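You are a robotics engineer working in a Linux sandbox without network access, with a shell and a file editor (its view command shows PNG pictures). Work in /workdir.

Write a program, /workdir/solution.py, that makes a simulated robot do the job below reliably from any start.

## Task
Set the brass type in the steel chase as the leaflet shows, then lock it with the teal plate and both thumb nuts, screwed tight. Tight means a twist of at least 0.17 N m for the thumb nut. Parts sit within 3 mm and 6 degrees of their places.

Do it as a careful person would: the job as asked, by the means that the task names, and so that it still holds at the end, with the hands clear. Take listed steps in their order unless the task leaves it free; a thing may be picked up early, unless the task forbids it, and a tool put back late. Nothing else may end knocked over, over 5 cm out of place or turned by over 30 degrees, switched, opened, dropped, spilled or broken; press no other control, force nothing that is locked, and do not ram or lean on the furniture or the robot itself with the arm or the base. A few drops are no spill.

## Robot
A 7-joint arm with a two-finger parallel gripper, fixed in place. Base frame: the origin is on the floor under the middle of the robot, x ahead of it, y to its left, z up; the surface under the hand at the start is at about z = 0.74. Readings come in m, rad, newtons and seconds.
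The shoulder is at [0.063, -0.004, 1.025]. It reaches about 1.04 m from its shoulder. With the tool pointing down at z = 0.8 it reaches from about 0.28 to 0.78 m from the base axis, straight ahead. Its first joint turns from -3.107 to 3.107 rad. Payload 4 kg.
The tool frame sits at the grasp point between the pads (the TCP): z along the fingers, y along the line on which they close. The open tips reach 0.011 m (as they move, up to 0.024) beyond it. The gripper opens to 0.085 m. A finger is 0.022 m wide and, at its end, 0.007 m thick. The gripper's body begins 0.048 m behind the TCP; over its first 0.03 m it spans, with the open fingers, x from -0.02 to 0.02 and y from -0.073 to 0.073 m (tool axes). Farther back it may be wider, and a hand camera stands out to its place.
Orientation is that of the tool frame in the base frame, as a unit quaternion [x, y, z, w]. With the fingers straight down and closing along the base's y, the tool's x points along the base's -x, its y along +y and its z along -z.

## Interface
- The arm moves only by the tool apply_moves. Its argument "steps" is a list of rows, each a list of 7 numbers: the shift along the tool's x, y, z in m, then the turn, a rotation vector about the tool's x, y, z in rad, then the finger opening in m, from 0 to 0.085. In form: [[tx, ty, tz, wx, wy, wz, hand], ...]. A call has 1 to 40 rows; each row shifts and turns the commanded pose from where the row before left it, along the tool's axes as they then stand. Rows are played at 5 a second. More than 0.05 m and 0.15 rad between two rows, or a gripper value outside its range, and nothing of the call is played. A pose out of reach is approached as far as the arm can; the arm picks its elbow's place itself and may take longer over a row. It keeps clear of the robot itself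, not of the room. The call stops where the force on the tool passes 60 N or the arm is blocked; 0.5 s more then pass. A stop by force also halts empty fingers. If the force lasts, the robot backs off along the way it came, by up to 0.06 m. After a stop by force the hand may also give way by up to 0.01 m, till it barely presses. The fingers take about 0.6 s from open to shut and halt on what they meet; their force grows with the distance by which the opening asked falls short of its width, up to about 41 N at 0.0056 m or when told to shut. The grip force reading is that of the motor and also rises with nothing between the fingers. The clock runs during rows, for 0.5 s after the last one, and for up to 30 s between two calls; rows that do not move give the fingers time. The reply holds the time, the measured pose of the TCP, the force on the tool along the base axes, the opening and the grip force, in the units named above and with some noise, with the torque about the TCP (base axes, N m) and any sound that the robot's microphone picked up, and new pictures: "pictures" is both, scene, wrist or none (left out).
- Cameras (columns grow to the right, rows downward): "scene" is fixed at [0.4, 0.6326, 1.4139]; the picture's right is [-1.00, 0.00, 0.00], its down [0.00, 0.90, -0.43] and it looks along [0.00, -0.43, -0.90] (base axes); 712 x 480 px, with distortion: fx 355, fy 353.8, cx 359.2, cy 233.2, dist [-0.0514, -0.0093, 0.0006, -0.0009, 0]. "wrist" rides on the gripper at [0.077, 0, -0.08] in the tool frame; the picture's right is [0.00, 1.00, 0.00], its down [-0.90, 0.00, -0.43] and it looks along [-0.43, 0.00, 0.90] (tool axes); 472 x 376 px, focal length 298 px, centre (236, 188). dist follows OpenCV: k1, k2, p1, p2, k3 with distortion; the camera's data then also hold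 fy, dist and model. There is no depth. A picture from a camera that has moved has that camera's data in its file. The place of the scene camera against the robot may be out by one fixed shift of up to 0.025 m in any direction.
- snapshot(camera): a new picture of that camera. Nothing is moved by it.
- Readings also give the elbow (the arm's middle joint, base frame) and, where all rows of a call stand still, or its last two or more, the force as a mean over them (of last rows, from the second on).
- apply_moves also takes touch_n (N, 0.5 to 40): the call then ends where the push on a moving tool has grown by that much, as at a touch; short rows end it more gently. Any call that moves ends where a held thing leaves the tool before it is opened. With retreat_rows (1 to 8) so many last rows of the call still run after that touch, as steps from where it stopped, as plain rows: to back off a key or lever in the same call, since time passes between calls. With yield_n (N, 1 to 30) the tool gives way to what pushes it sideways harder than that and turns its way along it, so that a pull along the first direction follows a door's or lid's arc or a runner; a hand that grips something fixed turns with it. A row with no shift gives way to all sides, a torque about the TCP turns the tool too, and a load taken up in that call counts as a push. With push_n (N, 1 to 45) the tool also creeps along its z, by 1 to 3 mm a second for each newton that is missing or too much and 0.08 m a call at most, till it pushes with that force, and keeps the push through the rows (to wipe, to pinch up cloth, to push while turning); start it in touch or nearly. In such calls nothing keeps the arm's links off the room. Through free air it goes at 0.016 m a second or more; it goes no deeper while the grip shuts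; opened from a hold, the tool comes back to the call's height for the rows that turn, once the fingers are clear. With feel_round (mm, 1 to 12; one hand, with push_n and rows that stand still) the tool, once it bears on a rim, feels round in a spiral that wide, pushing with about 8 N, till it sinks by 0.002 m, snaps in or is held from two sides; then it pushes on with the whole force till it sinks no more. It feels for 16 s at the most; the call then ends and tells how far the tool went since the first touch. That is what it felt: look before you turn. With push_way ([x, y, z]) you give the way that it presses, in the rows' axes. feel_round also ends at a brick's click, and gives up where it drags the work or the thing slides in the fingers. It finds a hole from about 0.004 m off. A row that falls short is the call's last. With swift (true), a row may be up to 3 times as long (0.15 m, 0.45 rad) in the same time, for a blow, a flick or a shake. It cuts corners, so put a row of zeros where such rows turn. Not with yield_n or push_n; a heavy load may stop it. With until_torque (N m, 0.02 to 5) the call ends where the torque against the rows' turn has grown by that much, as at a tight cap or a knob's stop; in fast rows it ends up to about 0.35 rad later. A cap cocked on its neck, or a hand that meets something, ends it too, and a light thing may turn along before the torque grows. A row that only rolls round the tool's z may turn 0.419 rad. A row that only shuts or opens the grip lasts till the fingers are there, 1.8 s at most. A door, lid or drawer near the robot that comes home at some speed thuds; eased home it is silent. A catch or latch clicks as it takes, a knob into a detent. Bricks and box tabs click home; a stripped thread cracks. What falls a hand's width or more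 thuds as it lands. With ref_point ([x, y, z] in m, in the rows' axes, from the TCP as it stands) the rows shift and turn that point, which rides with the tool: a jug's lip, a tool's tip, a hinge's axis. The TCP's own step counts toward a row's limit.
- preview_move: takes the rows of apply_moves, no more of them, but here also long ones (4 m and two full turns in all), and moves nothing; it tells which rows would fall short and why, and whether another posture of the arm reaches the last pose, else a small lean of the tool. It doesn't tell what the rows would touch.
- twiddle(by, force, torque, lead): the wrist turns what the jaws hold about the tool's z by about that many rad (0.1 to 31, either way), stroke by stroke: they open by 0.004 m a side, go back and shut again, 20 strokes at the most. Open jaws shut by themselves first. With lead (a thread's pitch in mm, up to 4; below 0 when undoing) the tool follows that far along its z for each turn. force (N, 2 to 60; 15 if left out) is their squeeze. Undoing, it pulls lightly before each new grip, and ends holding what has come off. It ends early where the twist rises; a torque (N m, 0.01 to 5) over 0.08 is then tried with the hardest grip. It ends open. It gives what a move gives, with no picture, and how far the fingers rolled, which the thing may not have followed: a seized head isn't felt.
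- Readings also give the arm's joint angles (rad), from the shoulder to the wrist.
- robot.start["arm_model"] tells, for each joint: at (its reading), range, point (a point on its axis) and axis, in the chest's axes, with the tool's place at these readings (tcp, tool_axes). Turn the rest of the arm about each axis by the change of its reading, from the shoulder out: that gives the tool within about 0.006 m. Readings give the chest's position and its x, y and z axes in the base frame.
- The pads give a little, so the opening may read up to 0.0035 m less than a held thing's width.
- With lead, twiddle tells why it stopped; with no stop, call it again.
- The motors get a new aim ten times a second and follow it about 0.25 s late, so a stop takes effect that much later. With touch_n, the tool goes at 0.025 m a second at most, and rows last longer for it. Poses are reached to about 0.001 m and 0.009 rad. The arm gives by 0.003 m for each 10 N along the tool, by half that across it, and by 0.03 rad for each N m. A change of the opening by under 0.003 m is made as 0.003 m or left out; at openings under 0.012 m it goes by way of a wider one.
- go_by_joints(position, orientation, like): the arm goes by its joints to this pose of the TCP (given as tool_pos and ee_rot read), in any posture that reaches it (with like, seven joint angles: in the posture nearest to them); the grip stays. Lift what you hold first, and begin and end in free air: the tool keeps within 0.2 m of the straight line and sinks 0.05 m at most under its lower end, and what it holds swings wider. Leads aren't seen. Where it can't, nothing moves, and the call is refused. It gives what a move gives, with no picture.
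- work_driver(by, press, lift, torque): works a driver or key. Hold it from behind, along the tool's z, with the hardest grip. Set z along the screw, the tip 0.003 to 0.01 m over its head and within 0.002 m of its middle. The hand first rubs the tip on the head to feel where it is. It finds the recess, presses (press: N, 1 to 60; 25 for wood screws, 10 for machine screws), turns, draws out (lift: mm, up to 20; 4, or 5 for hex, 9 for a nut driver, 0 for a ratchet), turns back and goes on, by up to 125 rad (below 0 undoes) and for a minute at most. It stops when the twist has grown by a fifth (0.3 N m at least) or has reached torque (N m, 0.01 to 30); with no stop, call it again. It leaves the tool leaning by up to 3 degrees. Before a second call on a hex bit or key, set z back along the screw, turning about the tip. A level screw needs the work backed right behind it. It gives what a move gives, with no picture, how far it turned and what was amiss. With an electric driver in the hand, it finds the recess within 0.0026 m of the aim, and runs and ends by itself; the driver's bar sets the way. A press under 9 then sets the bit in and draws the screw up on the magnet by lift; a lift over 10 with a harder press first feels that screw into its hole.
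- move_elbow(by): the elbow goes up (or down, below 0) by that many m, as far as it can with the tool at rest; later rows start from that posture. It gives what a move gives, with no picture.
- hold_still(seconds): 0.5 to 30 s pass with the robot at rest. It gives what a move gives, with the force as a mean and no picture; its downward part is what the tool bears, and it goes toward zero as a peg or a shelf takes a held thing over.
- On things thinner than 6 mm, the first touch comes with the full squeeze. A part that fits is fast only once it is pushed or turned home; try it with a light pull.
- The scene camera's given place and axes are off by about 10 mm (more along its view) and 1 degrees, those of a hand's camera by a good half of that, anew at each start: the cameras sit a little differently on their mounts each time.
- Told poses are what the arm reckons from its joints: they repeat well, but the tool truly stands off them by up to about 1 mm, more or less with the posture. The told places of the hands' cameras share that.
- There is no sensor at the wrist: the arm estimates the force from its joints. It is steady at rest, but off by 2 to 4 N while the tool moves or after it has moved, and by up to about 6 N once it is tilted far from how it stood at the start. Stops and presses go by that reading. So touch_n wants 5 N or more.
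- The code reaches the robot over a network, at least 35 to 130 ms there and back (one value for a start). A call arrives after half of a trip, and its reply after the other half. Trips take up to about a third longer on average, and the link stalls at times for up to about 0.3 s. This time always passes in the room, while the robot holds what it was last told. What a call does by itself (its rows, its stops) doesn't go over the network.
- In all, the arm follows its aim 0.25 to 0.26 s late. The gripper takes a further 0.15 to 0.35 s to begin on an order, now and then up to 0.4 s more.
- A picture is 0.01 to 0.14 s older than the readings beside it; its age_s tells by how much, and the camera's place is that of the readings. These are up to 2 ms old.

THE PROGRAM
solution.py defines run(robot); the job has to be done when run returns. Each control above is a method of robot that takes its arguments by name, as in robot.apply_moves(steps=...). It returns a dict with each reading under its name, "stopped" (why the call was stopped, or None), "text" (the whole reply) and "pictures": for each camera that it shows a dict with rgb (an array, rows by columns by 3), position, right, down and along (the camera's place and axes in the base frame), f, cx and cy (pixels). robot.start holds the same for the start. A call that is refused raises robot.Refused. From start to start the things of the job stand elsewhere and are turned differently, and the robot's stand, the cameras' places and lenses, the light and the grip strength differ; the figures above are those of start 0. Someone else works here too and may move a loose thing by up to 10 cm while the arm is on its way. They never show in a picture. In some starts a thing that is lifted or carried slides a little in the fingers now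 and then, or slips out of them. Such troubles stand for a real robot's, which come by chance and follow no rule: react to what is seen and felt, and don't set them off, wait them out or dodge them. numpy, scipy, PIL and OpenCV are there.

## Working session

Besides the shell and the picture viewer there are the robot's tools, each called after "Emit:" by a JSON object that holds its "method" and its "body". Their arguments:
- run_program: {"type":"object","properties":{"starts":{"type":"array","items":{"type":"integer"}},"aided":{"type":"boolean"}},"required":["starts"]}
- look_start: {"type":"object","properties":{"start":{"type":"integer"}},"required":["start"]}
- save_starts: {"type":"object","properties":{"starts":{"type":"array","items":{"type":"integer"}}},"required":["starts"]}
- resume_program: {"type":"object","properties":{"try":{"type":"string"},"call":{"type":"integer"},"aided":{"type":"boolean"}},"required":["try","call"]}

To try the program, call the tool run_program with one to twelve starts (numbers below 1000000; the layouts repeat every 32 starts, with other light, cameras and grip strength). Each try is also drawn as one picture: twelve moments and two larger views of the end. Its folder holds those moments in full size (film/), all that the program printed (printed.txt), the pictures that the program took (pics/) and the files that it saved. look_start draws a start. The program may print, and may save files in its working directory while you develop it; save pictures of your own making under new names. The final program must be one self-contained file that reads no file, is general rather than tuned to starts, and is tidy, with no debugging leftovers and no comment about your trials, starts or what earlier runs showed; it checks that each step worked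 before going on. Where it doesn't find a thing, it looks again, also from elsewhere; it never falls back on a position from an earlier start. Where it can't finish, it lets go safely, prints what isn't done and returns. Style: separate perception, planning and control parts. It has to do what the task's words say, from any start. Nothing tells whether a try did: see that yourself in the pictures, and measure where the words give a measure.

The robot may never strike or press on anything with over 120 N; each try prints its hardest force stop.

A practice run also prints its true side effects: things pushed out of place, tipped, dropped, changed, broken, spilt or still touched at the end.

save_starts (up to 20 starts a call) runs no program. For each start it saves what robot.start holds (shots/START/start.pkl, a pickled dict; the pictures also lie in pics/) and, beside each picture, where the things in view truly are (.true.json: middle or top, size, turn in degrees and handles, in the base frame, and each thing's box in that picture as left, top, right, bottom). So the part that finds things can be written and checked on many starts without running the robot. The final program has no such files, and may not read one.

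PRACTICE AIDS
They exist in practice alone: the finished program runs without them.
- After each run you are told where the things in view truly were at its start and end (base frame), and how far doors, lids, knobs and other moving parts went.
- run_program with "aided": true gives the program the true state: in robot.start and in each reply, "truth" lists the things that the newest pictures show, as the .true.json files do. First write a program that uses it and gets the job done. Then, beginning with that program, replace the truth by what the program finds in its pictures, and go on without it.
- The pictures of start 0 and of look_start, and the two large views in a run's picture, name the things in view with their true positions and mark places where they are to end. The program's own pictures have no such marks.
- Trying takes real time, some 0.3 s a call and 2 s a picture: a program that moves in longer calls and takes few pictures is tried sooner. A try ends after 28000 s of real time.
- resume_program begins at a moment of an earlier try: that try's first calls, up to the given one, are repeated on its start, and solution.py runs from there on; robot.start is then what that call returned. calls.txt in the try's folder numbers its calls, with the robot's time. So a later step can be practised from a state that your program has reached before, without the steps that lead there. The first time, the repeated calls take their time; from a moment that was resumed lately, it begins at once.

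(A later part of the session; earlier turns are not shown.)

View /tmp/w.png

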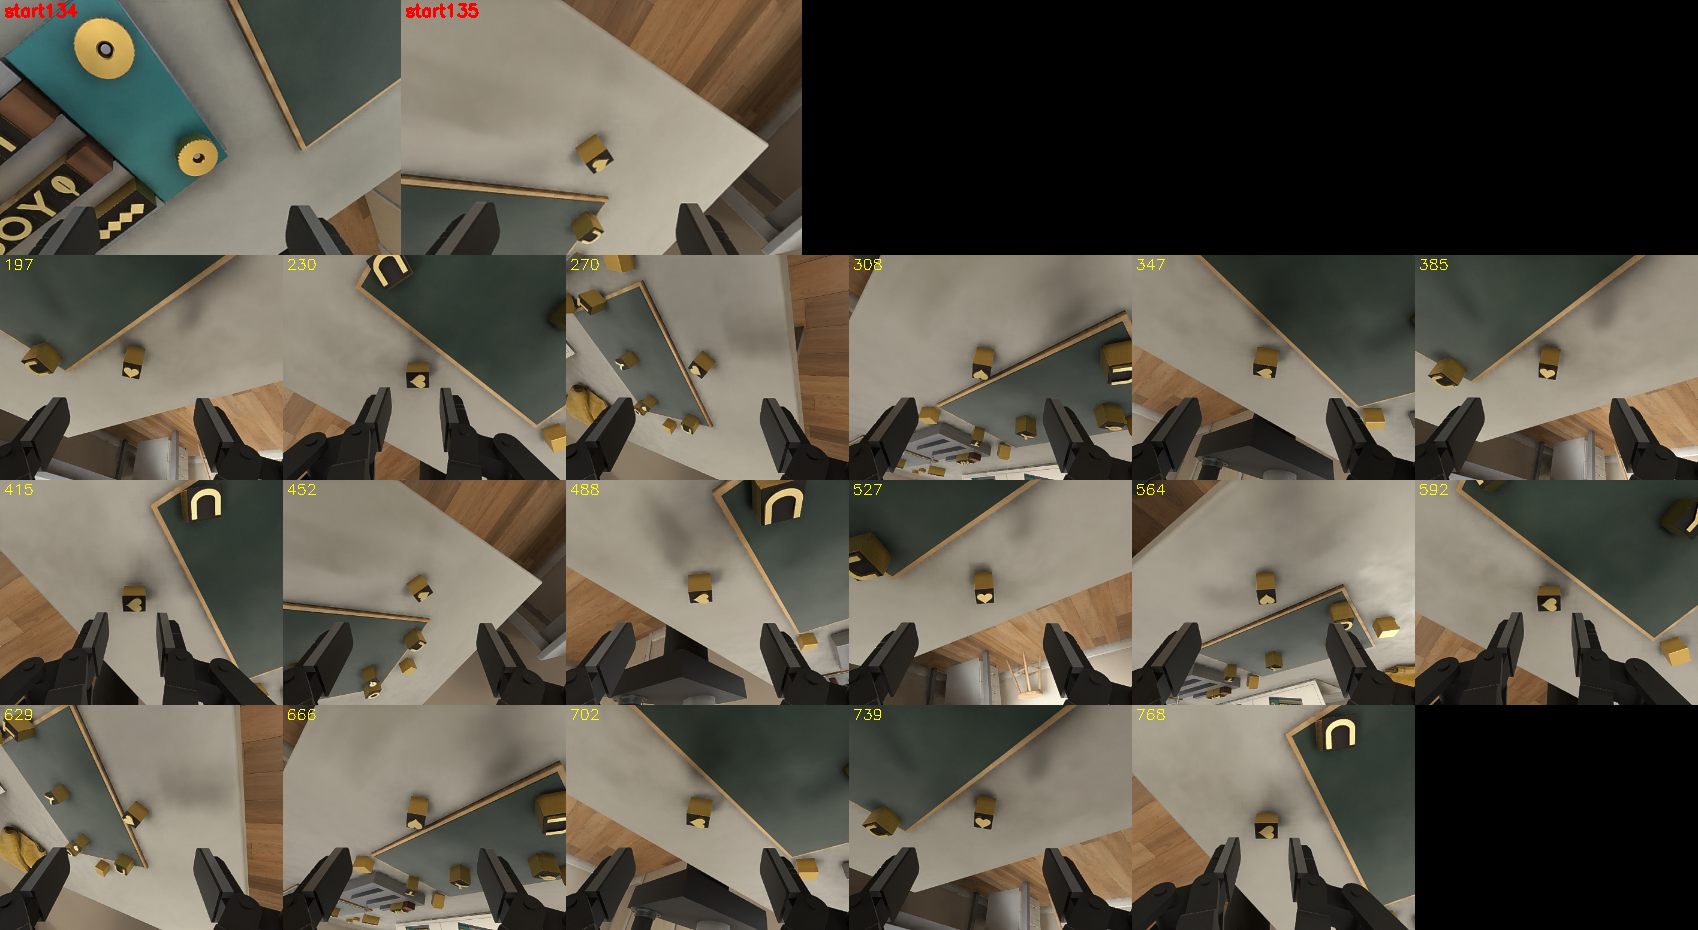

